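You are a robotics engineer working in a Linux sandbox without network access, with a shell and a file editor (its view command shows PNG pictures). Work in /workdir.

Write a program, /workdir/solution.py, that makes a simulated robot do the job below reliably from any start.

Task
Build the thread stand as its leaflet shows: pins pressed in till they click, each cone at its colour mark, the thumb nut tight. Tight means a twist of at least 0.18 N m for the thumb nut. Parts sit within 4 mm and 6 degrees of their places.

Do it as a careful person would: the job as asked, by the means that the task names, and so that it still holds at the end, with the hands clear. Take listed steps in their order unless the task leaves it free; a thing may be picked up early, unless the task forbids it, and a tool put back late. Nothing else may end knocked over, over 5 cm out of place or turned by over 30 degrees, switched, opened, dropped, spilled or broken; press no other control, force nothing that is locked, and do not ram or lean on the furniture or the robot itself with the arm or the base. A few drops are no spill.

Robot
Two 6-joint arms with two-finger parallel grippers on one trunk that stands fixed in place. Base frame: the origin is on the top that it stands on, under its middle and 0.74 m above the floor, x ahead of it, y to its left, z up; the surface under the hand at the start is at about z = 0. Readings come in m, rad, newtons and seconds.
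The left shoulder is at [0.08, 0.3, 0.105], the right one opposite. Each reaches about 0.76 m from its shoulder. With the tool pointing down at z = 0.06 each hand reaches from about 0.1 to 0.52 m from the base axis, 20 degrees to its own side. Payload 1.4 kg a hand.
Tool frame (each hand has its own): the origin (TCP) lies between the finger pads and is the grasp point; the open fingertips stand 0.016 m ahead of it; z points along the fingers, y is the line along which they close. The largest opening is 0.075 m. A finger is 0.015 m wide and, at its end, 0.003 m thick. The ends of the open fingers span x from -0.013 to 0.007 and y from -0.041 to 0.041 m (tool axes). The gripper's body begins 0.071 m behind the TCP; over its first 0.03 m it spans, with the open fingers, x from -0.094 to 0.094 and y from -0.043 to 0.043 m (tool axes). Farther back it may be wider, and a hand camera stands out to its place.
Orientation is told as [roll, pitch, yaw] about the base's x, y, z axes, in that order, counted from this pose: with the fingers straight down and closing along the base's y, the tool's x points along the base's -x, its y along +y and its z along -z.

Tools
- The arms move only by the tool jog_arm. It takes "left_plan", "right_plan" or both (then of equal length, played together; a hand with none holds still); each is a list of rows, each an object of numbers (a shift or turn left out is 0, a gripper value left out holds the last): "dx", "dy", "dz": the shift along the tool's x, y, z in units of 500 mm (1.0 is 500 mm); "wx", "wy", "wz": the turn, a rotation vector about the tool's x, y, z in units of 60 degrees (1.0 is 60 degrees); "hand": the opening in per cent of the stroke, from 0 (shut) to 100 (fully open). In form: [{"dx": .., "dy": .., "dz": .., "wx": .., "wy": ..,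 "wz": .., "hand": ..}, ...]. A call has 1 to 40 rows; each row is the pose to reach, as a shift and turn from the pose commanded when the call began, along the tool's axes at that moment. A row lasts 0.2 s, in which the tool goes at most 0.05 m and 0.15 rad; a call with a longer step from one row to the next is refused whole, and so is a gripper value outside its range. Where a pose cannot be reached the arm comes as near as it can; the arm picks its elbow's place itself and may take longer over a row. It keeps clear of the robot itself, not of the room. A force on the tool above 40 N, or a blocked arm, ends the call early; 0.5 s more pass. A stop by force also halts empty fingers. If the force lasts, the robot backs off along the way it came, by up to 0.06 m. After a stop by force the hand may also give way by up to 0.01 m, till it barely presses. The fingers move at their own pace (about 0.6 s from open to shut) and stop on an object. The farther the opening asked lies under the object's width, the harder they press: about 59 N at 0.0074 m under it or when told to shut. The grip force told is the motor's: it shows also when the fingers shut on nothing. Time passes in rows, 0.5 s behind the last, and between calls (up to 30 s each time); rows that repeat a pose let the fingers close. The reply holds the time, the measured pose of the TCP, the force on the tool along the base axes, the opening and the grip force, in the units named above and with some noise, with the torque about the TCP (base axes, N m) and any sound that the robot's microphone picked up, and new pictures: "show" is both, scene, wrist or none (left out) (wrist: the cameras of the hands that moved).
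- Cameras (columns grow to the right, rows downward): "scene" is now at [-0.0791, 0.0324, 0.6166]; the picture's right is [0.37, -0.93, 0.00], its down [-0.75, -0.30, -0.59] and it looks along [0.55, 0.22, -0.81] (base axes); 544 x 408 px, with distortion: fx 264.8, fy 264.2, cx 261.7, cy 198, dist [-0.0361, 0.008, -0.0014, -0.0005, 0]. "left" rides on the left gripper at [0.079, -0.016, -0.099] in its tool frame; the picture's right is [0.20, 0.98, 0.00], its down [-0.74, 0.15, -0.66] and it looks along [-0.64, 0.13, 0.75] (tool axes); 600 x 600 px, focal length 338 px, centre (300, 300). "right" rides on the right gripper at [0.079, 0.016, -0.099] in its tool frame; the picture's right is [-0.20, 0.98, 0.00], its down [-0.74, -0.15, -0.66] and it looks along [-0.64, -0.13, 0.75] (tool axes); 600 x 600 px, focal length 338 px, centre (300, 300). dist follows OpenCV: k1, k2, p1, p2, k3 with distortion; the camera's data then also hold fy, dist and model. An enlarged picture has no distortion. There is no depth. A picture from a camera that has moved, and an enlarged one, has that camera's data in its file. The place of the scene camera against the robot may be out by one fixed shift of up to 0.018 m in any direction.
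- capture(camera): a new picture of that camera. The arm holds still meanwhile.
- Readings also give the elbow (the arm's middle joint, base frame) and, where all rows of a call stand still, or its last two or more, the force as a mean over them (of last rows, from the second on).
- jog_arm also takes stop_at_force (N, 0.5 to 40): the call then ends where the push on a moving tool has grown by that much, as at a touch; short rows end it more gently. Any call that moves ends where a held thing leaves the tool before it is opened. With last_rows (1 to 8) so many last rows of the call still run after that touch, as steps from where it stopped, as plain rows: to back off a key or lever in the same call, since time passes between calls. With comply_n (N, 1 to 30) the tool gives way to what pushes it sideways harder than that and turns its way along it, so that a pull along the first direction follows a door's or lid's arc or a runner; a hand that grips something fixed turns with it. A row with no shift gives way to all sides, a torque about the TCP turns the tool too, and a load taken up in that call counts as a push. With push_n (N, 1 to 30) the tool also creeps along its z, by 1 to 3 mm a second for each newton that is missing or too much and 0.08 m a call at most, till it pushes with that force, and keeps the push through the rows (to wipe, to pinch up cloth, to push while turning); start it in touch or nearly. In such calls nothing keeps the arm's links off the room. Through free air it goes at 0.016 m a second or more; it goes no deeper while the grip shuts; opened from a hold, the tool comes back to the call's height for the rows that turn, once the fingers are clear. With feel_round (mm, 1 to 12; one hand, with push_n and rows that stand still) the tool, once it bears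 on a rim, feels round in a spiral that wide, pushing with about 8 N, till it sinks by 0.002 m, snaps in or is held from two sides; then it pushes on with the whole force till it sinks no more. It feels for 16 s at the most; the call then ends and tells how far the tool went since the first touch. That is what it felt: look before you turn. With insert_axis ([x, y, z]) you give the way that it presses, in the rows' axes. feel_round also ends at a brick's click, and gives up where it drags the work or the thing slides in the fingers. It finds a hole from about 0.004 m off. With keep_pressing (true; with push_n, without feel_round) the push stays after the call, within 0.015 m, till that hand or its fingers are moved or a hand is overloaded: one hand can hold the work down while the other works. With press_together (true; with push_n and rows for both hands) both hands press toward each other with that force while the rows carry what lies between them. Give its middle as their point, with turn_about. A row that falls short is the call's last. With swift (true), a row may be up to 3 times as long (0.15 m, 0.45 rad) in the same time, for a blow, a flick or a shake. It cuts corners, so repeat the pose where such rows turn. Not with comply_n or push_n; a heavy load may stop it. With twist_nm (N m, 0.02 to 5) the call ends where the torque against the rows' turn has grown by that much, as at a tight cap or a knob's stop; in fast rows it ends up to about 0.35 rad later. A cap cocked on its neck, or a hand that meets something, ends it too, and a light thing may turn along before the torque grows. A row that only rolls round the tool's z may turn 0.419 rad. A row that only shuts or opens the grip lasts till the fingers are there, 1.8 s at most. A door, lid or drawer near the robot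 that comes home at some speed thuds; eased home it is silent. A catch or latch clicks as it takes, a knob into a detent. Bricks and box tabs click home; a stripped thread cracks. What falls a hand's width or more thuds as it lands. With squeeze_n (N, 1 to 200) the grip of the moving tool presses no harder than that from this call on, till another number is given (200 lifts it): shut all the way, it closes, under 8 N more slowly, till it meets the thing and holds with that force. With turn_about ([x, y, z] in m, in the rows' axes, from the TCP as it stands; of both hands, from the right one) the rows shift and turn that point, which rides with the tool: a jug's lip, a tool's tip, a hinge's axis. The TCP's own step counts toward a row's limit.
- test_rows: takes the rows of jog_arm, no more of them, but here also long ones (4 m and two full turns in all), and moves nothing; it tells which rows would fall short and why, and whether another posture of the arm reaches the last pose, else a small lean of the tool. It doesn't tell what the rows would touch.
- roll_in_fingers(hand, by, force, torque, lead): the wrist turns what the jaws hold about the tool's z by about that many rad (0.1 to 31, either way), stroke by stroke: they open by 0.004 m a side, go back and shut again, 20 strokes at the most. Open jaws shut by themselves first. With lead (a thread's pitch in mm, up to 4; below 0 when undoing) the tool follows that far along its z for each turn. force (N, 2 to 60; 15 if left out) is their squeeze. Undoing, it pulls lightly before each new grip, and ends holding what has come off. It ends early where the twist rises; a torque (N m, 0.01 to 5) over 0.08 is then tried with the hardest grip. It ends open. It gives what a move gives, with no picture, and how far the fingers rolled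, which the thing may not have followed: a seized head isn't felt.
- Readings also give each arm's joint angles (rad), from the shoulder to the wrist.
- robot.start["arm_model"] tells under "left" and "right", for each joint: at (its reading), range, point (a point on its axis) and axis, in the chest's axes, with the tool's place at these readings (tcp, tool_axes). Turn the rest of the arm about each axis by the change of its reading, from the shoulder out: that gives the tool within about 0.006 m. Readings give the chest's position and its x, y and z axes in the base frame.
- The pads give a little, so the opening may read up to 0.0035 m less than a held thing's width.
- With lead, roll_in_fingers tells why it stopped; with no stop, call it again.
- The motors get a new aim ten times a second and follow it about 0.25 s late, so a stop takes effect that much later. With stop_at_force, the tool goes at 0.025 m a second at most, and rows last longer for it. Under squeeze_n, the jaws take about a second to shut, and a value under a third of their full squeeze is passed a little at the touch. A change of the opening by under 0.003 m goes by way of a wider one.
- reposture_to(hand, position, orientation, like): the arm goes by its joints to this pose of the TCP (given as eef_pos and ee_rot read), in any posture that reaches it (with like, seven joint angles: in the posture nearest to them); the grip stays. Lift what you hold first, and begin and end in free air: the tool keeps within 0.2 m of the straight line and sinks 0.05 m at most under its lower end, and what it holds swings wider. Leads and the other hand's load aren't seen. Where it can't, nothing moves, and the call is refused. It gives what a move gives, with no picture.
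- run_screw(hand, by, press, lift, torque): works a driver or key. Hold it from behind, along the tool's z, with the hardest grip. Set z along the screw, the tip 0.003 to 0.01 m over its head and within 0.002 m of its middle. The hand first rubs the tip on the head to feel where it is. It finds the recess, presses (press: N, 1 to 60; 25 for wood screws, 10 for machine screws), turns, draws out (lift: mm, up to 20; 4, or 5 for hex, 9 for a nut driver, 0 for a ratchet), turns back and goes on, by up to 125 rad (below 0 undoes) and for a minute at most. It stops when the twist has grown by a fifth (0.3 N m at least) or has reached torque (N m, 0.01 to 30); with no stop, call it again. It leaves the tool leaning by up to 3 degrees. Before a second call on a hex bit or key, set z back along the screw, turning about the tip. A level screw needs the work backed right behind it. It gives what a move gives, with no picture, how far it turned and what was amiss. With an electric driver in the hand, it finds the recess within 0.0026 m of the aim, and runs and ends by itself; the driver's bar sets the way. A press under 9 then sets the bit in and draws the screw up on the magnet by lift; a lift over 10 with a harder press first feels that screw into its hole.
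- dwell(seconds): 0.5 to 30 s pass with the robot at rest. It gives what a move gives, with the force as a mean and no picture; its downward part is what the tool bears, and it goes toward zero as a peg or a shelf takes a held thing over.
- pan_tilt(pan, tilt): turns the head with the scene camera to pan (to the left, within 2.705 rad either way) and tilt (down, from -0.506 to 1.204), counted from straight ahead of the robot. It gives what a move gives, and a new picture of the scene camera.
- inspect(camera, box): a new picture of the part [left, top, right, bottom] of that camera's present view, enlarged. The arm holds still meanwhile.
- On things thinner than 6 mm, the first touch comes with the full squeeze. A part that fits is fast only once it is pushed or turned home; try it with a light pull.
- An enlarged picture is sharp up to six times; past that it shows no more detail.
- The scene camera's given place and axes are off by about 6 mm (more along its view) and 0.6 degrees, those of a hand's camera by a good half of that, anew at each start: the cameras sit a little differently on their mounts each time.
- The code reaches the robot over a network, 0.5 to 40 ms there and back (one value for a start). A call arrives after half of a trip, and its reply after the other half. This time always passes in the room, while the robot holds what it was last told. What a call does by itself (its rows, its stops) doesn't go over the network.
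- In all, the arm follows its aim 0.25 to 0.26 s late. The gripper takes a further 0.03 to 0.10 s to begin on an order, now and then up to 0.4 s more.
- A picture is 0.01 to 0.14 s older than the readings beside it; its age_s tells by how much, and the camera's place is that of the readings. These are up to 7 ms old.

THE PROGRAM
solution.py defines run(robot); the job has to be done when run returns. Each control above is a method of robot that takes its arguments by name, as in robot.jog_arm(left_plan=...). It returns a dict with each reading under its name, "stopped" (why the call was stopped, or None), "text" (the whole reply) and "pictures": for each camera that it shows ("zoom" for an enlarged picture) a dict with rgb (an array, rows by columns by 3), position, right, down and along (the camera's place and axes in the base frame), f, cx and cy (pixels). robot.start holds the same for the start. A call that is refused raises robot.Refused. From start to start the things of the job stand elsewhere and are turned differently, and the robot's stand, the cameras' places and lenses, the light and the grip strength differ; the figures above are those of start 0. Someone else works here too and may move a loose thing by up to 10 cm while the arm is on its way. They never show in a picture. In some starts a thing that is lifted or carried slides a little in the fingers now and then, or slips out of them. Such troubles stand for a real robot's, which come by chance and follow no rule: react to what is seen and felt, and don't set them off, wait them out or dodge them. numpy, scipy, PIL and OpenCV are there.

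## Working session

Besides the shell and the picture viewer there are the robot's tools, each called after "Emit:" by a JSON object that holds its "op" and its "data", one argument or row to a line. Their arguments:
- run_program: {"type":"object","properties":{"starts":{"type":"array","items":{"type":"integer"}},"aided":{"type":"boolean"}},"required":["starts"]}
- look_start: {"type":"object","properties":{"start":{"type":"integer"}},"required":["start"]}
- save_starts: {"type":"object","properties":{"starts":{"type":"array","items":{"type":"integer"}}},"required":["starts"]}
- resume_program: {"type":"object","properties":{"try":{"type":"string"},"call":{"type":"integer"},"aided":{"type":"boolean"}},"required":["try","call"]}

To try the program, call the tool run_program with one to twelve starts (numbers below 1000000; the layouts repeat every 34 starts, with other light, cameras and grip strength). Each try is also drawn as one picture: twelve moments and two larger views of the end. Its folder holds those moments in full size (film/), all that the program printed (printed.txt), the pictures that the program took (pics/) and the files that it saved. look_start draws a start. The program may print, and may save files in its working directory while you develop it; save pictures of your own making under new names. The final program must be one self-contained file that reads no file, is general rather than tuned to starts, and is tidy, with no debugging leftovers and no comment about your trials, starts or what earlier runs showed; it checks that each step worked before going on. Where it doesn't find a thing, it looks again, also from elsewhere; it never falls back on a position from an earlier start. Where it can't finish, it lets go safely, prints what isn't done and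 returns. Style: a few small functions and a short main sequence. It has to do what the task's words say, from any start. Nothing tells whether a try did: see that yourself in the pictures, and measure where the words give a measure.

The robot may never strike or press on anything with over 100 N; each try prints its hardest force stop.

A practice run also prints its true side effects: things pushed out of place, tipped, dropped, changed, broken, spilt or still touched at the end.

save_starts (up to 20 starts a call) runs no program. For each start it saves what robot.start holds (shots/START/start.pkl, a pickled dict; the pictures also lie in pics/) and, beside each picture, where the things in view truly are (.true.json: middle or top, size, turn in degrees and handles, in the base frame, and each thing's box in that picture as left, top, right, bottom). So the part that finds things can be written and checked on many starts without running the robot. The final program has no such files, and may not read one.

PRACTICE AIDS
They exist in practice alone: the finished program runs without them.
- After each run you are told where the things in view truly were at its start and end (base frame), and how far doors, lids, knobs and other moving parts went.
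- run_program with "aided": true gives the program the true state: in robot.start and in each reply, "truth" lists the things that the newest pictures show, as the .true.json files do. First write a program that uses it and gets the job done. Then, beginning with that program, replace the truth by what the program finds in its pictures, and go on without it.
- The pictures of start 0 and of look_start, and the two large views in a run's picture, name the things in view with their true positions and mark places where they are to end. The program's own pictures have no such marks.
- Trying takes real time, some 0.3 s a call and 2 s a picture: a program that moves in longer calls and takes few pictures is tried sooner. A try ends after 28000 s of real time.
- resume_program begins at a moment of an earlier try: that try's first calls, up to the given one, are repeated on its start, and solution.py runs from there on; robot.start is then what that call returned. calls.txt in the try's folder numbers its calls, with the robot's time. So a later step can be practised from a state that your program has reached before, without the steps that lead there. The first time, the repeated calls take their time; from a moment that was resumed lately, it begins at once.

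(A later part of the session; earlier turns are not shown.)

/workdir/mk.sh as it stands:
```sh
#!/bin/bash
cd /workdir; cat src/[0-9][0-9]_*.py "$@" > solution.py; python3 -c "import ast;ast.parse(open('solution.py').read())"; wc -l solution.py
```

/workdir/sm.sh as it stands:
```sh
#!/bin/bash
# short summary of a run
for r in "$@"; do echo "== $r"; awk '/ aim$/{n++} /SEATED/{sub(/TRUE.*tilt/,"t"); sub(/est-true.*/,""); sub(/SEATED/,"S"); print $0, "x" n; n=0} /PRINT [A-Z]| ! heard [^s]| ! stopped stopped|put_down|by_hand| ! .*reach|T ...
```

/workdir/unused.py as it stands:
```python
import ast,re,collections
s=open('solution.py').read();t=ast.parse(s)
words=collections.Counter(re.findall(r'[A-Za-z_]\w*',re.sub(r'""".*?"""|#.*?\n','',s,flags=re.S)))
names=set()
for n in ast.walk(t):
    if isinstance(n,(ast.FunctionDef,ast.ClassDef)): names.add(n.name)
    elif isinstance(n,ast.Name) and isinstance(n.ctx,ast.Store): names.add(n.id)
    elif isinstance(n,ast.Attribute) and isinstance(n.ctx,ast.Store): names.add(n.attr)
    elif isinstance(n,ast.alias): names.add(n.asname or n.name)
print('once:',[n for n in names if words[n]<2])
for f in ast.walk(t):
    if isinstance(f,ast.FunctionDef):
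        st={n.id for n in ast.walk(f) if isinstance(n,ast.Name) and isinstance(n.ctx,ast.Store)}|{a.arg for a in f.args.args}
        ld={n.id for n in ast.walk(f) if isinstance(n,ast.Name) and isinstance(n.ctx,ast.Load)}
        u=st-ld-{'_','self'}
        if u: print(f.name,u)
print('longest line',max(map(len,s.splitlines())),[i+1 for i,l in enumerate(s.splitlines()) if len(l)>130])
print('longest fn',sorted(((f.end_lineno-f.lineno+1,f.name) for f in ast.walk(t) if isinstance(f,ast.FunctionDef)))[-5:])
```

Emit:
{"op": "run_program", "data": {
  "starts": [75,79,83,77,76,86,88,89,90,91,93,95]
}}

```text
start 75: the program ran to its end; ended at 1439 s after 793 calls; force stops 0; side effects: none; picture: runs/031_start75/film.png
truly, at the start (base frame, m): thread stand base middle [0.27, -0.12, 0.018], turned 17.0 degrees; cone dish middle [0.261, 0.336, 0.007], turned 130.0 degrees; cone holder middle [0.353, -0.571, 0.036], turned 116.0 degrees; yellow thread cone middle [0.438, 0.178, 0.067], turned -87.0 degrees; cone dish middle [0.152, 0.148, 0.007], turned 13.0 degrees; cone holder middle [0.252, -0.456, 0.036], turned 126.0 degrees; green thread cone middle [0.322, 0.388, 0.022], turned -16.0 degrees; cone dish middle [0.133, 0.037, 0.007], turned -102.0 degrees; cone holder middle [0.197, -0.513, 0.02], turned -18.0 degrees; red thread cone middle [0.471, 0.276, 0.067], turned -65.0 degrees; cone dish middle [0.335, 0.056, 0.019], turned -109.0 degrees; cone holder middle [0.199, -0.622, 0.02], turned -71.0 degrees; blue thread cone middle [0.446, 0.079, 0.067], turned 112.0 degrees; steel mast middle [0.48, -0.555, 0.117], turned -90.0 degrees; thread guide bar middle [0.37, -0.368, 0.028], turned 0.0 degrees; spool pin middle [0.405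, -0.42, 0.052], turned 90.0 degrees
truly, at the end (base frame, m): thread stand base middle [0.27, -0.12, 0.018], turned 17.0 degrees; cone dish middle [0.217, -0.127, 0.026], turned -63.0 degrees; cone holder middle [0.391, -0.074, 0.043], turned 174.0 degrees; yellow thread cone middle [0.143, -0.151, 0.078], turned -150.0 degrees; cone dish middle [0.144, -0.15, 0.026], turned -90.0 degrees; cone holder middle [0.317, -0.097, 0.043], turned -158.0 degrees; green thread cone middle [0.217, -0.127, 0.078], turned -56.0 degrees; cone dish middle [0.317, -0.097, 0.026], turned 169.0 degrees; cone holder middle [0.143, -0.151, 0.043], turned 4.0 degrees; red thread cone middle [0.317, -0.097, 0.078], turned -115.0 degrees; cone dish middle [0.392, -0.074, 0.026], turned -108.0 degrees; cone holder middle [0.217, -0.127, 0.043], turned 48.0 degrees; blue thread cone middle [0.391, -0.075, 0.078], turned 117.0 degrees; steel mast middle [0.268, -0.112, 0.12], turned 19.0 degrees; thread guide bar middle [0.268, -0.112, 0.216], turned 17.0 degrees; spool pin middle [0.391, -0.075, 0.055], turned 151.0 degrees
The thread stand is built.
clock 1439

start 79: the program ran to its end; ended at 1769 s after 950 calls; force stops 0; side effects: none; picture: runs/031_start79/film.png
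truly, at the start (base frame, m): thread stand base middle [0.252, 0.109, 0.018], turned 6.0 degrees; cone dish middle [0.12, 0.433, 0.007], turned 117.0 degrees; cone holder middle [0.297, -0.345, 0.02], turned -6.0 degrees; yellow thread cone middle [0.458, 0.48, 0.067], turned 90.0 degrees; cone dish middle [0.23, 0.254, 0.007], turned -120.0 degrees; cone holder middle [0.202, -0.14, 0.026], turned 49.0 degrees; green thread cone middle [0.289, 0.722, 0.022], turned 175.0 degrees; cone dish middle [0.451, 0.666, 0.007], turned 95.0 degrees; cone holder middle [0.454, -0.02, 0.02], turned -90.0 degrees; red thread cone middle [0.491, 0.549, 0.067], turned -166.0 degrees; cone dish middle [0.187, 0.644, 0.007], turned -78.0 degrees; cone holder middle [0.237, -0.243, 0.036], turned 145.0 degrees; blue thread cone middle [0.458, 0.392, 0.067], turned 90.0 degrees; steel mast middle [0.48, -0.255, 0.117], turned -90.0 degrees; thread guide bar middle [0.37, -0.068, 0.028], turned 0.0 degrees; spool pin middle [0.405, -0.12, 0.052], turned 90.0 degrees
truly, at the end (base frame, m): thread stand base middle [0.252, 0.109, 0.018], turned 6.0 degrees; cone dish middle [0.199, 0.112, 0.026], turned 64.0 degrees; cone holder middle [0.302, 0.123, 0.043], turned 61.0 degrees; yellow thread cone middle [0.121, 0.104, 0.078], turned 6.0 degrees; cone dish middle [0.122, 0.103, 0.026], turned 115.0 degrees; cone holder middle [0.122, 0.103, 0.043], turned -40.0 degrees; green thread cone middle [0.198, 0.112, 0.078], turned 113.0 degrees; cone dish middle [0.38, 0.132, 0.026], turned 35.0 degrees; red thread cone middle [0.302, 0.123, 0.078], turned 119.0 degrees; cone dish middle [0.303, 0.123, 0.026], turned -176.0 degrees; cone holder middle [0.199, 0.111, 0.043], turned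 -146.0 degrees; blue thread cone middle [0.38, 0.133, 0.078], turned 45.0 degrees; steel mast middle [0.251, 0.117, 0.12], turned 7.0 degrees; thread guide bar middle [0.251, 0.117, 0.216], turned 4.0 degrees; spool pin middle [0.302, 0.123, 0.055], turned 125.0 degrees; spool pin middle [0.199, 0.111, 0.055], turned 156.0 degrees
Trouble with the dish: the dish is not where it was.
Trouble with the holder: found no way to bring the holder.
Trouble with the holder: found no way to bring the holder.
Trouble with the holder: the holder is not where it was.
The thread stand is built.
clock 1769

start 83: the program ran to its end; ended at 1437 s after 807 calls; force stops 0; side effects: none; picture: runs/031_start83/film.png
truly, at the start (base frame, m): thread stand base middle [0.393, 0.054, 0.018], turned -86.0 degrees; cone dish middle [0.187, 0.346, 0.007], turned 175.0 degrees; cone holder middle [0.454, -0.46, 0.015], turned -165.0 degrees; yellow thread cone middle [0.45, 0.394, 0.067], turned 133.0 degrees; cone dish middle [0.367, 0.307, 0.019], turned 19.0 degrees; cone holder middle [0.277, -0.23, 0.036], turned -88.0 degrees; green thread cone middle [0.368, 0.468, 0.067], turned 90.0 degrees; cone dish middle [0.116, 0.004, 0.007], turned 5.0 degrees; cone holder middle [0.2, -0.369, 0.02], turned 73.0 degrees; red thread cone middle [0.508, 0.549, 0.055], turned -115.0 degrees; cone dish middle [0.176, 0.471, 0.007], turned -156.0 degrees; cone holder middle [0.336, -0.382, 0.036], turned 17.0 degrees; blue thread cone middle [0.458, 0.292, 0.067], turned 90.0 degrees; steel mast middle [0.489, -0.359, 0.117], turned -90.0 degrees; thread guide bar middle [0.37, -0.168, 0.028], turned 0.0 degrees; spool pin middle [0.405, -0.22, 0.052], turned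 90.0 degrees
truly, at the end (base frame, m): thread stand base middle [0.393, 0.054, 0.018], turned -86.0 degrees; cone dish middle [0.391, 0.185, 0.026], turned -139.0 degrees; cone holder middle [0.41, -0.074, 0.043], turned -145.0 degrees; yellow thread cone middle [0.39, 0.186, 0.078], turned 107.0 degrees; cone dish middle [0.397, 0.107, 0.026], turned -22.0 degrees; cone holder middle [0.391, 0.185, 0.043], turned -45.0 degrees; green thread cone middle [0.397, 0.106, 0.078], turned 27.0 degrees; cone dish middle [0.41, -0.075, 0.026], turned -65.0 degrees; cone holder middle [0.404, 0.003, 0.043], turned 66.0 degrees; red thread cone middle [0.403, 0.002, 0.078], turned -140.0 degrees; cone dish middle [0.404, 0.003, 0.026], turned 59.0 degrees; cone holder middle [0.397, 0.107, 0.043], turned 85.0 degrees; blue thread cone middle [0.41, -0.074, 0.078], turned 50.0 degrees; steel mast middle [0.401, 0.055, 0.12], turned -86.0 degrees; thread guide bar middle [0.401, 0.055, 0.216], turned 92.0 degrees; spool pin middle [0.404, 0.003, 0.055], turned 110.0 degrees
The thread stand is built.
clock 1437

start 77: the program ran to its end; ended at 1530 s after 862 calls; force stops 0; side effects: none; picture: runs/031_start77/film.png
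truly, at the start (base frame, m): thread stand base middle [0.255, 0.032, 0.018], turned -4.0 degrees; cone dish middle [0.188, 0.164, 0.007], turned 11.0 degrees; cone holder middle [0.505, -0.314, 0.036], turned -43.0 degrees; yellow thread cone middle [0.422, 0.284, 0.067], turned -57.0 degrees; cone dish middle [0.235, 0.265, 0.017], turned -28.0 degrees; cone holder middle [0.245, -0.552, 0.02], turned 87.0 degrees; green thread cone middle [0.315, 0.443, 0.055], turned -52.0 degrees; cone dish middle [0.219, -0.099, 0.007], turned -39.0 degrees; cone holder middle [0.207, -0.181, 0.02], turned -101.0 degrees; red thread cone middle [0.556, 0.495, 0.023], turned 172.0 degrees; cone dish middle [0.368, 0.192, 0.019], turned 90.0 degrees; cone holder middle [0.166, -0.255, 0.02], turned 27.0 degrees; blue thread cone middle [0.458, 0.192, 0.067], turned 90.0 degrees; steel mast middle [0.48, -0.455, 0.117], turned -90.0 degrees; thread guide bar middle [0.37, -0.268, 0.028], turned 0.0 degrees; spool pin middle [0.405, -0.32, 0.052], turned 90.0 degrees
truly, at the end (base frame, m): thread stand base middle [0.255, 0.032, 0.018], turned -4.0 degrees; cone dish middle [0.308, 0.038, 0.026], turned -20.0 degrees; yellow thread cone middle [0.125, 0.05, 0.078], turned -128.0 degrees; cone dish middle [0.126, 0.05, 0.026], turned -158.0 degrees; cone holder middle [0.307, 0.037, 0.043], turned -178.0 degrees; green thread cone middle [0.204, 0.045, 0.078], turned -142.0 degrees; cone dish middle [0.386, 0.032, 0.026], turned -28.0 degrees; cone holder middle [0.386, 0.032, 0.043], turned -58.0 degrees; red thread cone middle [0.308, 0.038, 0.078], turned -111.0 degrees; cone dish middle [0.205, 0.044, 0.026], turned 86.0 degrees; cone holder middle [0.126, 0.05, 0.043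], turned 33.0 degrees; blue thread cone middle [0.386, 0.031, 0.078], turned 60.0 degrees; steel mast middle [0.256, 0.04, 0.12], turned -4.0 degrees; thread guide bar middle [0.256, 0.04, 0.216], turned -3.0 degrees; spool pin middle [0.386, 0.032, 0.055], turned 146.0 degrees; spool pin middle [0.307, 0.037, 0.055], turned 160.0 degrees
Trouble with the bar: found no place to hand the bar over.
The thread stand is built.
clock 1530

start 76: the program ran to its end; ended at 1623 s after 943 calls; force stops 0; side effects: none; picture: runs/031_start76/film.png
truly, at the start (base frame, m): thread stand base middle [0.438, -0.263, 0.018], turned -86.0 degrees; cone dish middle [0.146, -0.022, 0.007], turned 81.0 degrees; cone holder middle [0.329, -0.611, 0.036], turned 48.0 degrees; yellow thread cone middle [0.429, 0.087, 0.067], turned -36.0 degrees; cone dish middle [0.187, 0.114, 0.007], turned 111.0 degrees; cone holder middle [0.187, -0.344, 0.02], turned 116.0 degrees; green thread cone middle [0.332, 0.198, 0.067], turned 4.0 degrees; cone dish middle [0.22, -0.275, 0.007], turned -3.0 degrees; cone holder middle [0.192, -0.684, 0.02], turned -69.0 degrees; red thread cone middle [0.485, 0.284, 0.034], turned 167.0 degrees; cone dish middle [0.174, 0.232, 0.007], turned -43.0 degrees; cone holder middle [0.398, -0.738, 0.02], turned -102.0 degrees; blue thread cone middle [0.463, -0.121, 0.04], turned -13.0 degrees; steel mast middle [0.48, -0.655, 0.117], turned -90.0 degrees; thread guide bar middle [0.37, -0.468, 0.028], turned 0.0 degrees; spool pin middle [0.405, -0.52, 0.052], turned 90.0 degrees
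truly, at the end (base frame, m): thread stand base middle [0.438, -0.263, 0.018], turned -86.0 degrees; cone dish middle [0.455, -0.391, 0.026], turned -18.0 degrees; cone holder middle [0.437, -0.132, 0.043], turned 122.0 degrees; yellow thread cone middle [0.437, -0.132, 0.078], turned -74.0 degrees; cone dish middle [0.442, -0.211, 0.026], turned -65.0 degrees; cone holder middle [0.442, -0.211, 0.043], turned -165.0 degrees; green thread cone middle [0.442, -0.211, 0.078], turned -47.0 degrees; cone dish middle [0.45, -0.314, 0.026], turned 3.0 degrees; cone holder middle [0.455, -0.391, 0.043], turned -45.0 degrees; red thread cone middle [0.449, -0.313, 0.078], turned -106.0 degrees; cone dish middle [0.438, -0.132, 0.026], turned -175.0 degrees; cone holder middle [0.449, -0.314, 0.043], turned -35.0 degrees; blue thread cone middle [0.455, -0.39, 0.078], turned 158.0 degrees; steel mast middle [0.446, -0.262, 0.12], turned -88.0 degrees; thread guide bar middle [0.446, -0.262, 0.216], turned 94.0 degrees; spool pin middle [0.437, -0.133, 0.055], turned 154.0 degrees
Trouble with the dish: the dish is not where it was.
The thread stand is built.
clock 1623

start 86: the program ran to its end; ended at 1517 s after 859 calls; force stops 0; side effects: none; picture: runs/031_start86/film.png
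truly, at the start (base frame, m): thread stand base middle [0.314, -0.075, 0.018], turned -17.0 degrees; cone dish middle [0.385, 0.232, 0.019], turned -76.0 degrees; cone holder middle [0.266, -0.373, 0.036], turned 159.0 degrees; yellow thread cone middle [0.489, 0.299, 0.067], turned 85.0 degrees; cone dish middle [0.367, 0.456, 0.007], turned 89.0 degrees; green thread cone middle [0.373, 0.35, 0.067], turned 4.0 degrees; cone dish middle [0.446, 0.086, 0.007], turned 32.0 degrees; cone holder middle [0.491, -0.563, 0.015], turned -165.0 degrees; red thread cone middle [0.476, 0.397, 0.067], turned -69.0 degrees; cone dish middle [0.155, 0.192, 0.007], turned 24.0 degrees; cone holder middle [0.406, -0.222, 0.02], turned 166.0 degrees; blue thread cone middle [0.458, 0.192, 0.067], turned 90.0 degrees; steel mast middle [0.48, -0.455, 0.117], turned -90.0 degrees; thread guide bar middle [0.37, -0.268, 0.028], turned 0.0 degrees; spool pin middle [0.405, -0.32, 0.052], turned 90.0 degrees; spool pin middle [0.405, -0.37, 0.052], turned 90.0 degrees
truly, at the end (base frame, m): thread stand base middle [0.314, -0.075, 0.018], turned -17.0 degrees; cone dish middle [0.367, -0.082, 0.026], turned -101.0 degrees; cone holder middle [0.44, -0.105, 0.043], turned -108.0 degrees; yellow thread cone middle [0.192, -0.029, 0.078], turned 6.0 degrees; cone dish middle [0.267, -0.052, 0.026], turned 31.0 degrees; cone holder middle [0.366, -0.082, 0.043], turned 153.0 degrees; green thread cone middle [0.267, -0.051, 0.078], turned -71.0 degrees; cone dish middle [0.44, -0.105, 0.026], turned -11.0 degrees; cone holder middle [0.192, -0.03, 0.043], turned 161.0 degrees; red thread cone middle [0.367, -0.081, 0.078], turned -103.0 degrees; cone dish middle [0.192, -0.03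, 0.026], turned -37.0 degrees; blue thread cone middle [0.44, -0.104, 0.078], turned 57.0 degrees; steel mast middle [0.317, -0.067, 0.12], turned -16.0 degrees; thread guide bar middle [0.317, -0.068, 0.216], turned -17.0 degrees; spool pin middle [0.366, -0.082, 0.055], turned 147.0 degrees; spool pin middle [0.266, -0.052, 0.055], turned 163.0 degrees
The thread stand is built.
clock 1517

start 88: the program ran to its end; ended at 1644 s after 938 calls; force stops 0; side effects: none; picture: runs/031_start88/film.png
truly, at the start (base frame, m): thread stand base middle [0.36, 0.255, 0.018], turned -90.0 degrees; cone dish middle [0.117, 0.484, 0.007], turned -148.0 degrees; cone holder middle [0.203, 0.114, 0.02], turned 99.0 degrees; yellow thread cone middle [0.486, 0.591, 0.067], turned 21.0 degrees; cone dish middle [0.221, 0.31, 0.007], turned 13.0 degrees; cone holder middle [0.336, -0.131, 0.036], turned 80.0 degrees; green thread cone middle [0.368, 0.668, 0.067], turned 90.0 degrees; cone dish middle [0.324, 0.766, 0.007], turned 50.0 degrees; cone holder middle [0.395, -0.233, 0.02], turned -145.0 degrees; red thread cone middle [0.486, 0.782, 0.033], turned -17.0 degrees; cone dish middle [0.237, 0.402, 0.007], turned -161.0 degrees; cone holder middle [0.478, 0.116, 0.02], turned -73.0 degrees; blue thread cone middle [0.465, 0.353, 0.022], turned -167.0 degrees; steel mast middle [0.48, -0.155, 0.117], turned -90.0 degrees; thread guide bar middle [0.37, 0.032, 0.028], turned 0.0 degrees; spool pin middle [0.405, -0.02, 0.052], turned 90.0 degrees
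truly, at the end (base frame, m): thread stand base middle [0.36, 0.255, 0.018], turned -90.0 degrees; cone dish middle [0.368, 0.203, 0.026], turned 75.0 degrees; cone holder middle [0.368, 0.386, 0.043], turned 143.0 degrees; yellow thread cone middle [0.367, 0.386, 0.078], turned 0.0 degrees; cone dish middle [0.368, 0.308, 0.026], turned -47.0 degrees; cone holder middle [0.368, 0.204, 0.043], turned 129.0 degrees; green thread cone middle [0.368, 0.308, 0.078], turned 29.0 degrees; cone dish middle [0.368, 0.385, 0.026], turned 12.0 degrees; cone holder middle [0.368, 0.126, 0.043], turned -53.0 degrees; red thread cone middle [0.369, 0.204, 0.078], turned -32.0 degrees; cone dish middle [0.369, 0.125, 0.026], turned 124.0 degrees; cone holder middle [0.368, 0.308, 0.043], turned -95.0 degrees; blue thread cone middle [0.369, 0.126, 0.078], turned 173.0 degrees; steel mast middle [0.368, 0.255, 0.12], turned -89.0 degrees; thread guide bar middle [0.368, 0.255, 0.216], turned -90.0 degrees; spool pin middle [0.368, 0.385, 0.055], turned 122.0 degrees
Trouble with the holder: the holder is not where it was.
Trouble with the red cone: found no way to bring the red cone.
Trouble with the red cone: found no way to bring the red cone.
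Trouble with the red cone: the red cone is not where it was.
Trouble with the red cone: the red cone can't be fitted as it is held.
The thread stand is built.
clock 1644

start 89: the program ran to its end; ended at 1695 s after 943 calls; force stops 0; side effects: none; picture: runs/031_start89/film.png
truly, at the start (base frame, m): thread stand base middle [0.305, 0.052, 0.018], turned -178.0 degrees; cone dish middle [0.274, 0.66, 0.007], turned 109.0 degrees; cone holder middle [0.293, -0.122, 0.036], turned -156.0 degrees; yellow thread cone middle [0.572, 0.459, 0.032], turned -98.0 degrees; cone dish middle [0.228, 0.29, 0.007], turned 75.0 degrees; cone holder middle [0.333, -0.349, 0.02], turned -34.0 degrees; green thread cone middle [0.299, 0.575, 0.067], turned -5.0 degrees; cone dish middle [0.106, 0.531, 0.007], turned -32.0 degrees; cone holder middle [0.516, -0.359, 0.015], turned 24.0 degrees; cone dish middle [0.22, 0.187, 0.007], turned 83.0 degrees; cone holder middle [0.362, -0.272, 0.036], turned 105.0 degrees; blue thread cone middle [0.458, 0.392, 0.067], turned 90.0 degrees; steel mast middle [0.48, -0.255, 0.117], turned -90.0 degrees; thread guide bar middle [0.37, -0.068, 0.028], turned 0.0 degrees; spool pin middle [0.405, -0.12, 0.052], turned 90.0 degrees; spool pin middle [0.405, -0.17, 0.052], turned 90.0 degrees
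truly, at the end (base frame, m): thread stand base middle [0.305, 0.052, 0.018], turned -178.0 degrees; cone dish middle [0.176, 0.039, 0.026], turned 37.0 degrees; cone holder middle [0.436, 0.049, 0.043], turned -138.0 degrees; yellow thread cone middle [0.435, 0.049, 0.078], turned -89.0 degrees; cone dish middle [0.436, 0.048, 0.026], turned 4.0 degrees; cone holder middle [0.357, 0.045, 0.043], turned 49.0 degrees; green thread cone middle [0.356, 0.046, 0.078], turned -87.0 degrees; cone dish middle [0.253, 0.042, 0.026], turned -89.0 degrees; cone holder middle [0.175, 0.039, 0.043], turned 95.0 degrees; red thread cone middle [0.252, 0.042, 0.078], turned 112.0 degrees; cone dish middle [0.357, 0.045, 0.026], turned 57.0 degrees; cone holder middle [0.253, 0.042, 0.043], turned 137.0 degrees; blue thread cone middle [0.176, 0.039, 0.078], turned 19.0 degrees; steel mast middle [0.306, 0.044, 0.12], turned 0.0 degrees; thread guide bar middle [0.306, 0.044, 0.216], turned 3.0 degrees; spool pin middle [0.357, 0.045, 0.055], turned 92.0 degrees
Trouble with the yellow cone: found no way to bring the yellow cone.
Trouble with the yellow cone: found no way to bring the yellow cone.
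The thread stand is built.
clock 1695

start 90: the program ran to its end; ended at 1592 s after 891 calls; force stops 0; side effects: none; picture: runs/031_start90/film.png
truly, at the start (base frame, m): thread stand base middle [0.356, -0.25, 0.018], turned -88.0 degrees; cone dish middle [0.376, -0.007, 0.019], turned -113.0 degrees; cone holder middle [0.461, -0.513, 0.036], turned -20.0 degrees; yellow thread cone middle [0.427, 0.093, 0.067], turned -124.0 degrees; cone dish middle [0.219, -0.17, 0.007], turned -78.0 degrees; cone holder middle [0.19, -0.32, 0.02], turned 170.0 degrees; green thread cone middle [0.373, 0.249, 0.055], turned 146.0 degrees; cone dish middle [0.275, 0.165, 0.019], turned -126.0 degrees; cone holder middle [0.337, -0.539, 0.036], turned -40.0 degrees; red thread cone middle [0.549, 0.273, 0.022], turned 173.0 degrees; cone dish middle [0.114, -0.028, 0.007], turned -96.0 degrees; cone holder middle [0.413, -0.748, 0.02], turned 56.0 degrees; blue thread cone middle [0.458, -0.008, 0.067], turned 90.0 degrees; steel mast middle [0.48, -0.655, 0.117], turned -90.0 degrees; thread guide bar middle [0.37, -0.468, 0.028], turned 0.0 degrees; spool pin middle [0.405, -0.52, 0.052], turned 90.0 degrees
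truly, at the end (base frame, m): thread stand base middle [0.356, -0.25, 0.018], turned -88.0 degrees; cone dish middle [0.369, -0.379, 0.026], turned -125.0 degrees; cone holder middle [0.358, -0.119, 0.043], turned 69.0 degrees; yellow thread cone middle [0.359, -0.12, 0.078], turned -68.0 degrees; cone dish middle [0.361, -0.198, 0.026], turned -137.0 degrees; cone holder middle [0.369, -0.379, 0.043], turned -135.0 degrees; green thread cone middle [0.361, -0.198, 0.078], turned 93.0 degrees; cone dish middle [0.359, -0.119, 0.026], turned 175.0 degrees; cone holder middle [0.361, -0.197, 0.043], turned 148.0 degrees; red thread cone middle [0.365, -0.3, 0.078], turned 139.0 degrees; cone dish middle [0.366, -0.301, 0.026], turned 130.0 degrees; cone holder middle [0.366, -0.301, 0.043], turned 98.0 degrees; blue thread cone middle [0.369, -0.379, 0.078], turned 46.0 degrees; steel mast middle [0.364, -0.249, 0.12], turned -86.0 degrees; thread guide bar middle [0.364, -0.25, 0.216], turned 91.0 degrees; spool pin middle [0.358, -0.119, 0.055], turned 152.0 degrees
Trouble with the holder: the holder is not where it was.
Trouble with the yellow cone: the yellow cone is not where it was.
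The thread stand is built.
clock 1592

start 91: the program ran to its end; ended at 1542 s after 885 calls; force stops 0; side effects: none; picture: runs/031_start91/film.png
truly, at the start (base frame, m): thread stand base middle [0.353, -0.244, 0.018], turned -99.0 degrees; cone dish middle [0.39, 0.252, 0.007], turned -111.0 degrees; cone holder middle [0.196, -0.468, 0.02], turned 97.0 degrees; yellow thread cone middle [0.481, 0.093, 0.067], turned 147.0 degrees; cone dish middle [0.137, 0.001, 0.007], turned -105.0 degrees; cone holder middle [0.258, -0.518, 0.036], turned -81.0 degrees; green thread cone middle [0.368, 0.168, 0.067], turned 90.0 degrees; cone dish middle [0.162, -0.101, 0.007], turned 112.0 degrees; cone holder middle [0.147, -0.667, 0.015], turned -85.0 degrees; red thread cone middle [0.479, 0.233, 0.055], turned -15.0 degrees; cone dish middle [0.207, 0.09, 0.007], turned 98.0 degrees; cone holder middle [0.338, -0.737, 0.02], turned -17.0 degrees; blue thread cone middle [0.46, 0.005, 0.067], turned 162.0 degrees; steel mast middle [0.48, -0.655, 0.117], turned -90.0 degrees; thread guide bar middle [0.37, -0.468, 0.028], turned 0.0 degrees; spool pin middle [0.405, -0.52, 0.052], turned 90.0 degrees
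truly, at the end (base frame, m): thread stand base middle [0.353, -0.244, 0.018], turned -99.0 degrees; cone dish middle [0.382, -0.117, 0.026], turned -76.0 degrees; cone holder middle [0.351, -0.296, 0.043], turned 129.0 degrees; yellow thread cone middle [0.383, -0.116, 0.078], turned 110.0 degrees; cone dish middle [0.34, -0.373, 0.026], turned 156.0 degrees; cone holder middle [0.368, -0.194, 0.043], turned -4.0 degrees; green thread cone middle [0.368, -0.194, 0.078], turned 48.0 degrees; cone dish middle [0.352, -0.296, 0.026], turned 27.0 degrees; red thread cone middle [0.352, -0.296, 0.078], turned -85.0 degrees; cone dish middle [0.369, -0.194, 0.026], turned 103.0 degrees; cone holder middle [0.382, -0.116, 0.043], turned 56.0 degrees; blue thread cone middle [0.34, -0.373, 0.078], turned 133.0 degrees; steel mast middle [0.361, -0.245, 0.12], turned -99.0 degrees; thread guide bar middle [0.361, -0.245, 0.216], turned 81.0 degrees; spool pin middle [0.382, -0.116, 0.055], turned 140.0 degrees; spool pin middle [0.369, -0.193, 0.055], turned 141.0 degrees
The thread stand is built.
clock 1542

start 93: the program ran to its end; ended at 1721 s after 941 calls; force stops 0; side effects: none; picture: runs/031_start93/film.png
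truly, at the start (base frame, m): thread stand base middle [0.32, 0.112, 0.018], turned 8.0 degrees; cone dish middle [0.124, 0.529, 0.007], turned -40.0 degrees; cone holder middle [0.315, -0.144, 0.036], turned -144.0 degrees; yellow thread cone middle [0.458, 0.48, 0.067], turned 90.0 degrees; cone holder middle [0.216, -0.009, 0.02], turned 78.0 degrees; green thread cone middle [0.306, 0.689, 0.021], turned 168.0 degrees; cone dish middle [0.423, 0.313, 0.007], turned -8.0 degrees; cone holder middle [0.325, -0.347, 0.015], turned -8.0 degrees; red thread cone middle [0.358, 0.701, 0.022], turned -7.0 degrees; cone dish middle [0.368, 0.392, 0.019], turned 90.0 degrees; cone holder middle [0.476, -0.207, 0.036], turned 2.0 degrees; blue thread cone middle [0.474, 0.399, 0.067], turned 30.0 degrees; steel mast middle [0.48, -0.255, 0.117], turned -90.0 degrees; thread guide bar middle [0.37, -0.068, 0.028], turned 0.0 degrees; spool pin middle [0.405, -0.12, 0.052], turned 90.0 degrees; spool pin middle [0.405, -0.17, 0.052], turned 90.0 degrees
truly, at the end (base frame, m): thread stand base middle [0.32, 0.112, 0.018], turned 8.0 degrees; cone dish middle [0.191, 0.101, 0.026], turned -168.0 degrees; yellow thread cone middle [0.189, 0.102, 0.078], turned 12.0 degrees; cone dish middle [0.268, 0.112, 0.026], turned 83.0 degrees; green thread cone middle [0.268, 0.113, 0.078], turned -90.0 degrees; cone dish middle [0.37, 0.127, 0.026], turned -61.0 degrees; red thread cone middle [0.37, 0.127, 0.078], turned 5.0 degrees; cone dish middle [0.448, 0.138, 0.026], turned 54.0 degrees; blue thread cone middle [0.447, 0.138, 0.078], turned -11.0 degrees; thread guide bar middle [0.319, 0.119, 0.216], turned 9.0 degrees; thumb nut middle [0.319, 0.119, 0.227], turned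 -17.0 degrees; folded yellow t-shirt middle [0.595, -0.17, 0.651], turned -89.0 degrees; folded blue t-shirt middle [0.605, -0.166, 0.63], turned -91.0 degrees; dress form foot middle [0.67, 0.155, 0.637], turned -90.0 degrees; folded teal shorts middle [0.585, 0.478, 0.643], turned -89.0 degrees; folded brown shorts middle [0.582, 0.481, 0.627], turned -91.0 degrees
Trouble with the red cone: found no way to bring the red cone.
Trouble with the red cone: found no way to bring the red cone.
The thread stand is built.
clock 1722

start 95: the program ran to its end; ended at 1516 s after 841 calls; force stops 0; side effects: none; picture: runs/031_start95/film.png
truly, at the start (base frame, m): thread stand base middle [0.244, 0.09, 0.018], turned -5.0 degrees; cone dish middle [0.204, 0.613, 0.007], turned 64.0 degrees; cone holder middle [0.254, -0.385, 0.02], turned -44.0 degrees; yellow thread cone middle [0.481, 0.424, 0.067], turned 21.0 degrees; cone dish middle [0.133, 0.463, 0.007], turned -78.0 degrees; cone holder middle [0.2, -0.268, 0.02], turned 9.0 degrees; cone dish middle [0.215, 0.27, 0.007], turned -113.0 degrees; cone holder middle [0.253, -0.061, 0.02], turned -141.0 degrees; cone dish middle [0.357, 0.271, 0.007], turned 11.0 degrees; cone holder middle [0.192, -0.123, 0.02], turned -149.0 degrees; blue thread cone middle [0.458, 0.342, 0.067], turned 90.0 degrees; steel mast middle [0.48, -0.305, 0.117], turned -90.0 degrees; thread guide bar middle [0.37, -0.118, 0.028], turned 0.0 degrees; spool pin middle [0.405, -0.17, 0.052], turned 90.0 degrees; spool pin middle [0.405, -0.22, 0.052], turned 90.0 degrees; spool pin middle [0.405, -0.27, 0.052], turned 90.0 degrees
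truly, at the end (base frame, m): thread stand base middle [0.244, 0.09, 0.018], turned -5.0 degrees; cone dish middle [0.374, 0.086, 0.026], turned -30.0 degrees; cone holder middle [0.192, 0.103, 0.043], turned 74.0 degrees; yellow thread cone middle [0.115, 0.11, 0.078], turned -83.0 degrees; cone dish middle [0.115, 0.11, 0.026], turned 143.0 degrees; cone holder middle [0.116, 0.109, 0.043], turned 43.0 degrees; green thread cone middle [0.192, 0.103, 0.078], turned 123.0 degrees; cone dish middle [0.193, 0.103, 0.026], turned -133.0 degrees; cone holder middle [0.374, 0.086, 0.043], turned -105.0 degrees; red thread cone middle [0.295, 0.093, 0.078], turned -112.0 degrees; cone dish middle [0.296, 0.094, 0.026], turned 35.0 degrees; cone holder middle [0.296, 0.093, 0.043], turned -153.0 degrees; blue thread cone middle [0.375, 0.086, 0.078], turned 51.0 degrees; steel mast middle [0.245, 0.098, 0.12], turned -3.0 degrees; thread guide bar middle [0.245, 0.098, 0.216], turned -7.0 degrees; spool pin middle [0.296, 0.094, 0.055], turned 114.0 degrees
The thread stand is built.
clock 1516
```

```bash
cd /workdir && cp -r src bak/src_031 && ./sm.sh 031_start79 031_start88 | cut -c1-120
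```

```text
== 031_start79
 323.7 S pin [1.2 0.7 0. ] x1
 370.5 S pin [0.7 0.5 0. ] x1
 418.0 S pin [0.3 0.6 0. ] x1
 463.0 S pin [0.1 0.7 0. ] x1
 473.4  dish: the dish is not where it was.
 602.7 S dish [-0.7 2.3 -0.3] x1
 650.1 S dish [ 0.1 1.1 -0.3] x1
 699.1 S dish [-0.1 1.7 1.3] x1
 704.3 ! left hand out of reach, approached as far as the arm can row 16 (row 16: the arm would meet the robot's body; s
 746.4 S dish [0.3 0.3 1.2] x1
 789.3 S holder [-0.5 1. -1.3] x1
 842.7 S holder [ 0. 0.7 -0.6] x1
 886.3 S holder [-1.1 0.9 -0.4] x1
 892.9  holder: found no way to bring the holder.
 892.9  holder: found no way to bring the holder.
 892.9  holder: the holder is not where it was.
1072.3 S holder [-0.5 -0.2 -1.2] x1
1125.9 S blue cone [-0.1 2.6 -0.6] x1
1170.0 S red cone [-0.5 2.2 0.3] x1
1197.7 put_down left green cone
1276.4 S green cone [-2.2 1.3 -0.3] x1
1322.5 S yellow cone [ 1.7 0.8 -0.2] x1
1386.5 S mast [ 0.1 0.6 -0.4] x1
1439.0 S bar [-0.1 0. -0.1] x1
1481.0 S nut [-0.1 0.4 -0.4] x1
1752.7 ! stopped stopped in row 7 (right hand): the torque grew by the amount asked
1758.7 ! stopped stopped in row 4 (right hand): the torque grew by the amount asked
1763.4 TIGHT []
1769.1 TIGHT squared -2.7 []
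1769.1 PRINT The thread stand is built.
== 031_start88
 201.2 S pin [-0.2 -0.2 0. ] x1
 249.6 S pin [0.1 0.1 0. ] x1
 296.4 S pin [0. 0.2 0. ] x1
 349.6 S pin [-1.3 1.4 0. ] x1
 397.8 S dish [-0.8 1.4 0.3] x1
 443.1 S dish [-1.2 -0. 0.3] x1
 494.8 S dish [-1.2 -0. 0.2] x1
 535.5 S dish [-1.9 0.7 0.9] x1
 575.5 S holder [-1.1 -0.2 0.1] x1
 613.7 S holder [-1.5 0.1 -0.3] x1
 655.0 S holder [-0.8 -0.3 -0.1] x1
 668.1  holder: the holder is not where it was.
 732.1 S holder [-1.2 -0.7 -1.7] x1
 779.4 S blue cone [ 2.2 0.3 -2. ] x1
 786.7  red cone: found no way to bring the red cone.
 790.5  red cone: found no way to bring the red cone.
 794.2  red cone: the red cone is not where it was.
 882.7 S yellow cone [-1.8 -0.2 0.2] x1
 924.2 S green cone [-1.7 0.5 0. ] x1
 958.5 put_down left red cone
1006.3  red cone: the red cone can't be fitted as it is held.
1006.3 put_down right red cone
1080.3 S red cone [-1.6 0.5 -0.2] x1
1142.4 S mast [-0.1 0.5 -0.2] x1
1142.4 by_hand bar left
1274.8 S bar [ 0.2 -1.2 1.5] x3
1325.5 S nut [-0.2 0.8 -0.3] x1
1627.9 ! stopped stopped in row 9 (left hand): the torque grew by the amount asked
1634.4 ! stopped stopped in row 4 (left hand): the torque grew by the amount asked
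1638.9 TIGHT []
1644.0 TIGHT squared 0.3 []
1644.0 PRINT The thread stand is built.
```

```bash
cd /workdir && for s in 75 79 83 77 76 86 88 89 90 91 93 95; do echo "== $s"; grep -h "TIGHT\|heard\|stopped" runs/031_start$s/log.txt | grep -v "click" | cut -c1-130 | sed 's/  */ /g' | tail -8; done; cat dev/trace.py | head -120
```

```text
== 75
 185.6 ! heard snap
 233.2 ! heard snap
 302.5 ! heard snap
 385.8 ! heard snap
1406.0 ! stopped stopped in row 4 (left hand): the torque grew by the amount asked; the commanded pose is now the measured one
1406.0 ! stopped in row 4 (left hand) the torque grew by the amount asked; the commanded pose is now the measured one
1410.5 TIGHT []
1439.1 TIGHT squared -0.3 []
== 79
 414.0 ! heard snap
 459.2 ! heard snap
1752.7 ! stopped stopped in row 7 (right hand): the torque grew by the amount asked; the commanded pose is now the measured one
1752.7 ! stopped in row 7 (right hand) the torque grew by the amount asked; the commanded pose is now the measured one
1758.7 ! stopped stopped in row 4 (right hand): the torque grew by the amount asked; the commanded pose is now the measured one
1758.7 ! stopped in row 4 (right hand) the torque grew by the amount asked; the commanded pose is now the measured one
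1763.4 TIGHT []
1769.1 TIGHT squared -2.7 []
== 83
 261.8 ! heard snap
 311.2 ! heard snap
1421.7 ! stopped stopped in row 7 (left hand): the torque grew by the amount asked; the commanded pose is now the measured one
1421.7 ! stopped in row 7 (left hand) the torque grew by the amount asked; the commanded pose is now the measured one
1427.9 ! stopped stopped in row 4 (left hand): the torque grew by the amount asked; the commanded pose is now the measured one
1427.9 ! stopped in row 4 (left hand) the torque grew by the amount asked; the commanded pose is now the measured one
1432.4 TIGHT []
1436.9 TIGHT squared -1.9 []
== 77
 265.1 ! heard snap
 314.6 ! heard snap
1513.7 ! stopped stopped in row 9 (left hand): the torque grew by the amount asked; the commanded pose is now the measured one
1513.7 ! stopped in row 9 (left hand) the torque grew by the amount asked; the commanded pose is now the measured one
1520.2 ! stopped stopped in row 3 (left hand): the torque grew by the amount asked; the commanded pose is now the measured one
1520.2 ! stopped in row 3 (left hand) the torque grew by the amount asked; the commanded pose is now the measured one
1525.0 TIGHT []
1530.1 TIGHT squared 0.5 []
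== 76
 234.8 ! heard snap
 282.4 ! heard snap
 329.4 ! heard snap
 377.6 ! heard snap
1577.6 ! stopped stopped in row 4 (right hand): the torque grew by the amount asked; the commanded pose is now the measured one
1577.6 ! stopped in row 4 (right hand) the torque grew by the amount asked; the commanded pose is now the measured one
1582.1 TIGHT []
1623.4 TIGHT squared 0.5 []
== 86
 253.3 ! heard snap
 314.2 ! heard snap
1501.2 ! stopped stopped in row 6 (right hand): the torque grew by the amount asked; the commanded pose is now the measured one
1501.2 ! stopped in row 6 (right hand) the torque grew by the amount asked; the commanded pose is now the measured one
1507.5 ! stopped stopped in row 4 (right hand): the torque grew by the amount asked; the commanded pose is now the measured one
1507.5 ! stopped in row 4 (right hand) the torque grew by the amount asked; the commanded pose is now the measured one
1512.2 TIGHT []
1517.1 TIGHT squared 0.0 []
== 88
 292.6 ! heard snap
 345.6 ! heard snap
1627.9 ! stopped stopped in row 9 (left hand): the torque grew by the amount asked; the commanded pose is now the measured one
1627.9 ! stopped in row 9 (left hand) the torque grew by the amount asked; the commanded pose is now the measured one
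1634.4 ! stopped stopped in row 4 (left hand): the torque grew by the amount asked; the commanded pose is now the measured one
1634.4 ! stopped in row 4 (left hand) the torque grew by the amount asked; the commanded pose is now the measured one
1638.9 TIGHT []
1644.0 TIGHT squared 0.3 []
== 89
 167.9 ! heard snap
 234.5 ! heard snap
 296.5 ! heard snap
 344.4 ! heard snap
1655.0 ! stopped stopped in row 4 (left hand): the torque grew by the amount asked; the commanded pose is now the measured one
1655.0 ! stopped in row 4 (left hand) the torque grew by the amount asked; the commanded pose is now the measured one
1659.5 TIGHT []
1694.6 TIGHT squared 0.9 []
== 90
 268.5 ! heard snap
 316.5 ! heard snap
1575.8 ! stopped stopped in row 12 (right hand): the torque grew by the amount asked; the commanded pose is now the measured one
1575.8 ! stopped in row 12 (right hand) the torque grew by the amount asked; the commanded pose is now the measured one
1583.0 ! stopped stopped in row 4 (right hand): the torque grew by the amount asked; the commanded pose is now the measured one
1583.0 ! stopped in row 4 (right hand) the torque grew by the amount asked; the commanded pose is now the measured one
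1587.5 TIGHT []
1592.2 TIGHT squared -1.1 []
== 91
 296.9 ! heard snap
 344.2 ! heard snap
1525.7 ! stopped stopped in row 7 (right hand): the torque grew by the amount asked; the commanded pose is now the measured one
1525.7 ! stopped in row 7 (right hand) the torque grew by the amount asked; the commanded pose is now the measured one
1532.4 ! stopped stopped in row 4 (right hand): the torque grew by the amount asked; the commanded pose is now the measured one
1532.4 ! stopped in row 4 (right hand) the torque grew by the amount asked; the commanded pose is now the measured one
1537.0 TIGHT []
1541.8 TIGHT squared -0.0 []
== 93
 296.2 ! heard snap
 344.0 ! heard snap
1662.9 ! stopped stopped in row 13 (left hand): the torque grew by the amount asked; the commanded pose is now the measured one
1662.9 ! stopped in row 13 (left hand) the torque grew by the amount asked; the commanded pose is now the measured one
1670.3 ! stopped stopped in row 4 (left hand): the torque grew by the amount asked; the commanded pose is now the measured one
1670.3 ! stopped in row 4 (left hand) the torque grew by the amount asked; the commanded pose is now the measured one
1674.8 TIGHT []
1721.5 TIGHT squared 1.2 []
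== 95
 268.7 ! heard snap
 323.1 ! heard snap
1475.5 ! stopped stopped in row 8 (right hand): the torque grew by the amount asked; the commanded pose is now the measured one
1475.5 ! stopped in row 8 (right hand) the torque grew by the amount asked; the commanded pose is now the measured one
1482.3 ! stopped stopped in row 4 (right hand): the torque grew by the amount asked; the commanded pose is now the measured one
1482.3 ! stopped in row 4 (right hand) the torque grew by the amount asked; the commanded pose is now the measured one
1486.8 TIGHT []
1515.5 TIGHT squared -1.6 []
# ---- development tracing (not part of the final program)
import pickle,time,os,traceback
np.set_printoptions(precision=1,suppress=True,linewidth=250)
LOG=open('log.txt','w');MD=np.repeat([MM,DEG],3);os.makedirs('ov',exist_ok=True)
FITS=open('fits.pkl','wb')
ST=dict(clock=0,n=0,truth={},reply=None)
def log(*a): print('%6.1f'%ST['clock'],*a,file=LOG,flush=True)
_note=World.note
def note(s,r):
    ST['clock']=r['clock'];ST['reply']=r
    for k in r:
        if not k.startswith(('left_','right_')) and 'allow a turn' not in k and k not in('clock','text','pictures','truth','chest position','chest axes','head pan, tilt','arm_model') and r[k]: log('  !',k,r[k])
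    if r['clock']>2800: raise RuntimeError('too long')
    return _note(s,r)
World.note=note
def overlay(W,v,p,c,rows=None):
    if not hasattr(v,'ov'): v.ov=(255*(np.arange(256)/255)**.75).astype('u1')[v.rgb]
    P=W.belief.where(p,v.joints);T=inv(W.belief.camera(v))@P;rows=p.edges(inv(T)[:3,3]);rows=rows[W.in_sight(v,p)(carry(P,rows[:,:3]))]
    for u in v.pixels(carry(T,rows[:,:3])): cv2.circle(v.ov,(int((u[0]-.5)*16),int((u[1]-.5)*16)),10,c,-1,cv2.LINE_AA,4)
    cv2.imwrite('ov/%03d.jpg'%v.id,v.ov[...,::-1],[1,92]);return len(rows)
_measure=World.measure
def measure(s,v,p,*a,**k):
    rel=lambda:inv(s.belief.camera(v))@s.belief.where(p,v.joints)@pose(p.middle)
    T0=rel();sh=_measure(s,v,p,*a,**k)
    if sh is not None or not ST.get('quiet'):
        n=overlay(s,v,p,(0,255,0) if (sh or 0)>=.5 else (255,0,0));log(f'  see#{v.id} {v.name} {p.name} share {sh or 0:.2f} of {n} d',six(inv(T0)@rel())/MD)
    if sh and sh>.4: pickle.dump((v.id,v.name,v.f,v.centre,p.kind,p.colour,rel()@pose(-p.middle),sh),FITS);FITS.flush()
    return sh
World.measure=measure
def traced_call(owner,name):
    f=owner[name] if isinstance(owner,dict) else getattr(owner,name)
    def g(*a,**k):
        log(name,*[x.name if isinstance(x,Part) else x.hand if isinstance(x,Arm) else x for x in a if isinstance(x,(Part,Arm,str))])
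        try: return f(*a,**k)
        except Failed as e: log(' FAIL in',name,e);raise
    if isinstance(owner,dict): owner[name]=g
    else: setattr(owner,name,g)
_slide=Arm.slide
def slide(s,T,*a,**k):
    m=s.miss(T);_slide(s,T,*a,**k);log('  slide',m/MM,'miss',s.miss(T)/MM,'lead',(s.command-s.q)*1e3,'F',np.array(ST['reply'][s.hand+'_ft_force']),'w %.1f'%(s.width*1e3))
Arm.slide=slide
_push=Arm.push
def push(s,T,F,*a,**k):
    _push(s,T,F,*a,**k);r=ST['reply'];w=np.r_[r[s.hand+'_ft_force'],r[s.hand+'_ft_torque']]
    log('  push',F,'miss',s.miss(T)/MM,'lead',(s.command-s.q)*1e3,'F',w[:3],'tau*10',jacobian(s.hand,s.q).T@w*10)
Arm.push=push
_shut=Arm.shut
def shut(s,f): _shut(s,f);log('  shut w %.1f'%(s.width*1e3),ST['reply'][s.hand+'_finger_force'])
Arm.shut=shut
traced_call(Arm,'travel')
for n in 'take reach_for grasp fit by_hand by_table put_down find get_ready read_marks advance get_clear tighten search fill watch square_up'.split():
    if n in globals(): traced_call(globals(),n)
_vi=View.__init__
def vi(s,name,picture,*a,**k): _vi(s,name,picture,*a,**k);s.picture=picture
View.__init__=vi

for n in 'hover aim enter lower let_go'.split(): traced_call(Fitting,n)
_app=Arm.approach
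def approach(s,st,T,*a,**k):
    _app(s,st,T,*a,**k);log('  approach miss',s.miss(T)/MM,'lead',(s.command-s.q)*1e3)
Arm.approach=approach
_look=Fitting.look
def look(s,*c): _look(s,*c);log('  offset',s.seat.offset(s.part)/MM,'rot',six(inv(s.seat.at()@s.turned)@s.world.where(s.part))[3:]/DEG,true_of(s.world,s.part if s.part.kind!='nut' else s.seat.support))
Fitting.look=look
_fpush=Fitting.push
def fpush(s,f): _fpush(s,f);log('  height %.1f'%(s.height/MM))
Fitting.push=fpush
TN={'dish':'cone dish','holder':'cone holder','pin':'spool pin','mast':'steel mast','bar':'thread guide bar','nut':'thumb nut','base':'thread stand base'}
def true_of(W,p):
    c=[t for t in ST['truth'] if (p.colour or '') in t['name'] and p.kind in t['name'].split()[-1]]
    if not c: return ''
    m=point(W.where(p),{'pin':(0,0,.048),'dish':(0,0,.0065),'holder':(0,0,.02),'cone':(0,0,.055),'mast':(0,0,.1125),'bar':(0,0,.004),'nut':(0,0,.0075),'base':(0,-.008,.0175)}[p.kind])
    t=min(c,key=lambda t:norm(m-t['centre']));return 'TRUE %s tilt %s yaw %s est-true %s'%(np.array(t['centre'])/MM,t.get('tilt'),t.get('yaw'),(m-t['centre'])/MM)
class Spy:
    def __init__(s,r): s.r=r;s.start=r.start;s.Refused=r.Refused;s.n=0
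    def __getattr__(s,k):
        def f(**a):
            r=getattr(s.r,k)(**a);s.n+=1;ST['clock']=r.get('clock',ST['clock'])
            if r.get('truth'): ST['truth']=[t for t in (r['truth'] if isinstance(r['truth'],list) else r['truth'].get('things',[])) if 'centre' in t]
            return r
        return f
_lg=Fitting.let_go
def let_go(s):
    try: _lg(s)
    finally:
        if s.part in s.world.parts: log('  SEATED',s.part.name,s.seat.offset(s.part)/MM,true_of(s.world,s.part))
Fitting.let_go=let_go
_confirm=confirm
def confirm(W,v,p,l):
    r=_confirm(W,v,p,l)
    if r and p.kind in TN or r and p.colour: log('  FOUND',p.name,W.middle(p)/MM,'tilt %.0f'%(tilt(W.where(p))/DEG),true_of(W,p))
    return r
_print=print
def print(*a,**k):
    if 'file' not in k: log('PRINT',*a)
    if 'file' in k or isinstance(a[0],str): _print(*a,**k)
_run=run
def run(robot):
    try: _run(Spy(robot))
    except RuntimeError as e: _print(e)
    except Exception: _print(traceback.format_exc()[-1200:])
    _print('clock %.0f'%ST['clock'])
_gc=get_clear
def get_clear(W):
    ST['troubles']=ST.get('troubles',0)+1
    if ST['troubles']>ST.get('most',14): raise RuntimeError('enough')
    _gc(W)
_wl=World.look
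def wlook(W,*a,**k):
    v=_wl(W,*a,**k);ST['n']+=1;v.id=ST['n'];B=W.belief;ix=lambda p:W.kit.index(p) if isinstance(p,Part) else p
    cv2.imwrite('ov/%03d_raw.jpg'%v.id,v.rgb[...,::-1],[1,97,cv2.IMWRITE_JPEG_SAMPLING_FACTOR,cv2.IMWRITE_JPEG_SAMPLING_FACTOR_444]);bare=lambda P:{k:(x if k!='rgb' else x.shape) for k,x in P.items()}
    L=np.linalg.cholesky(B.P+1e-13*np.eye(len(B.P)))
    pickle.dump(dict(name=v.name,pic=bare(v.picture),pics={k:bare(x) for k,x in W.pictures.items()},joints=W.joints,widths=W.widths,mounts=W.mounts,x=B.x,L=L[np.tril_indices(len(L))].astype('f4'),slots={ix(k):x for k,x in B.slots.items()},last=B.last_seen_from,
        parts=[ix(p) for p in W.parts],kit=[(ix(p.parent),p.anchor,p.astray,p.fitted) for p in W.kit]),open('ov/%03d.pkl'%v.id,'wb'))
    return v
World.look=wlook
```

```bash
cd /workdir && export OMP_NUM_THREADS=1 OPENBLAS_NUM_THREADS=1 && ./mk.sh && python3 unused.py; grep -n "open(\|pickle\|import " solution.py
```

```text
2380 solution.py
once: ['run']
base_edges {'colour'}
rack_edges {'colour'}
board_edges {'colour'}
pin_edges {'colour'}
dish_edges {'colour'}
holder_edges {'colour'}
mast_edges {'colour'}
bar_edges {'colour'}
nut_edges {'colour'}
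longest line 130 []
longest fn [(27, 'guesses'), (27, 'take_in'), (29, 'meetings'), (33, 'fit_edges'), (38, 'route')]
6:from collections import namedtuple
7:from contextlib import suppress
8:from functools import cache, cached_property, lru_cache
10:import cv2
11:import numpy as np
12:from numpy.linalg import inv, norm
13:from scipy.optimize import linear_sum_assignment
14:from scipy.sparse.csgraph import dijkstra
15:from scipy.spatial.transform import Rotation
1186:            self.open(opening)
1188:    def open(self, width):
1197:        self.open(self.width + 0.002 + gap)
2181:        arm.open(width + 0.02)
```

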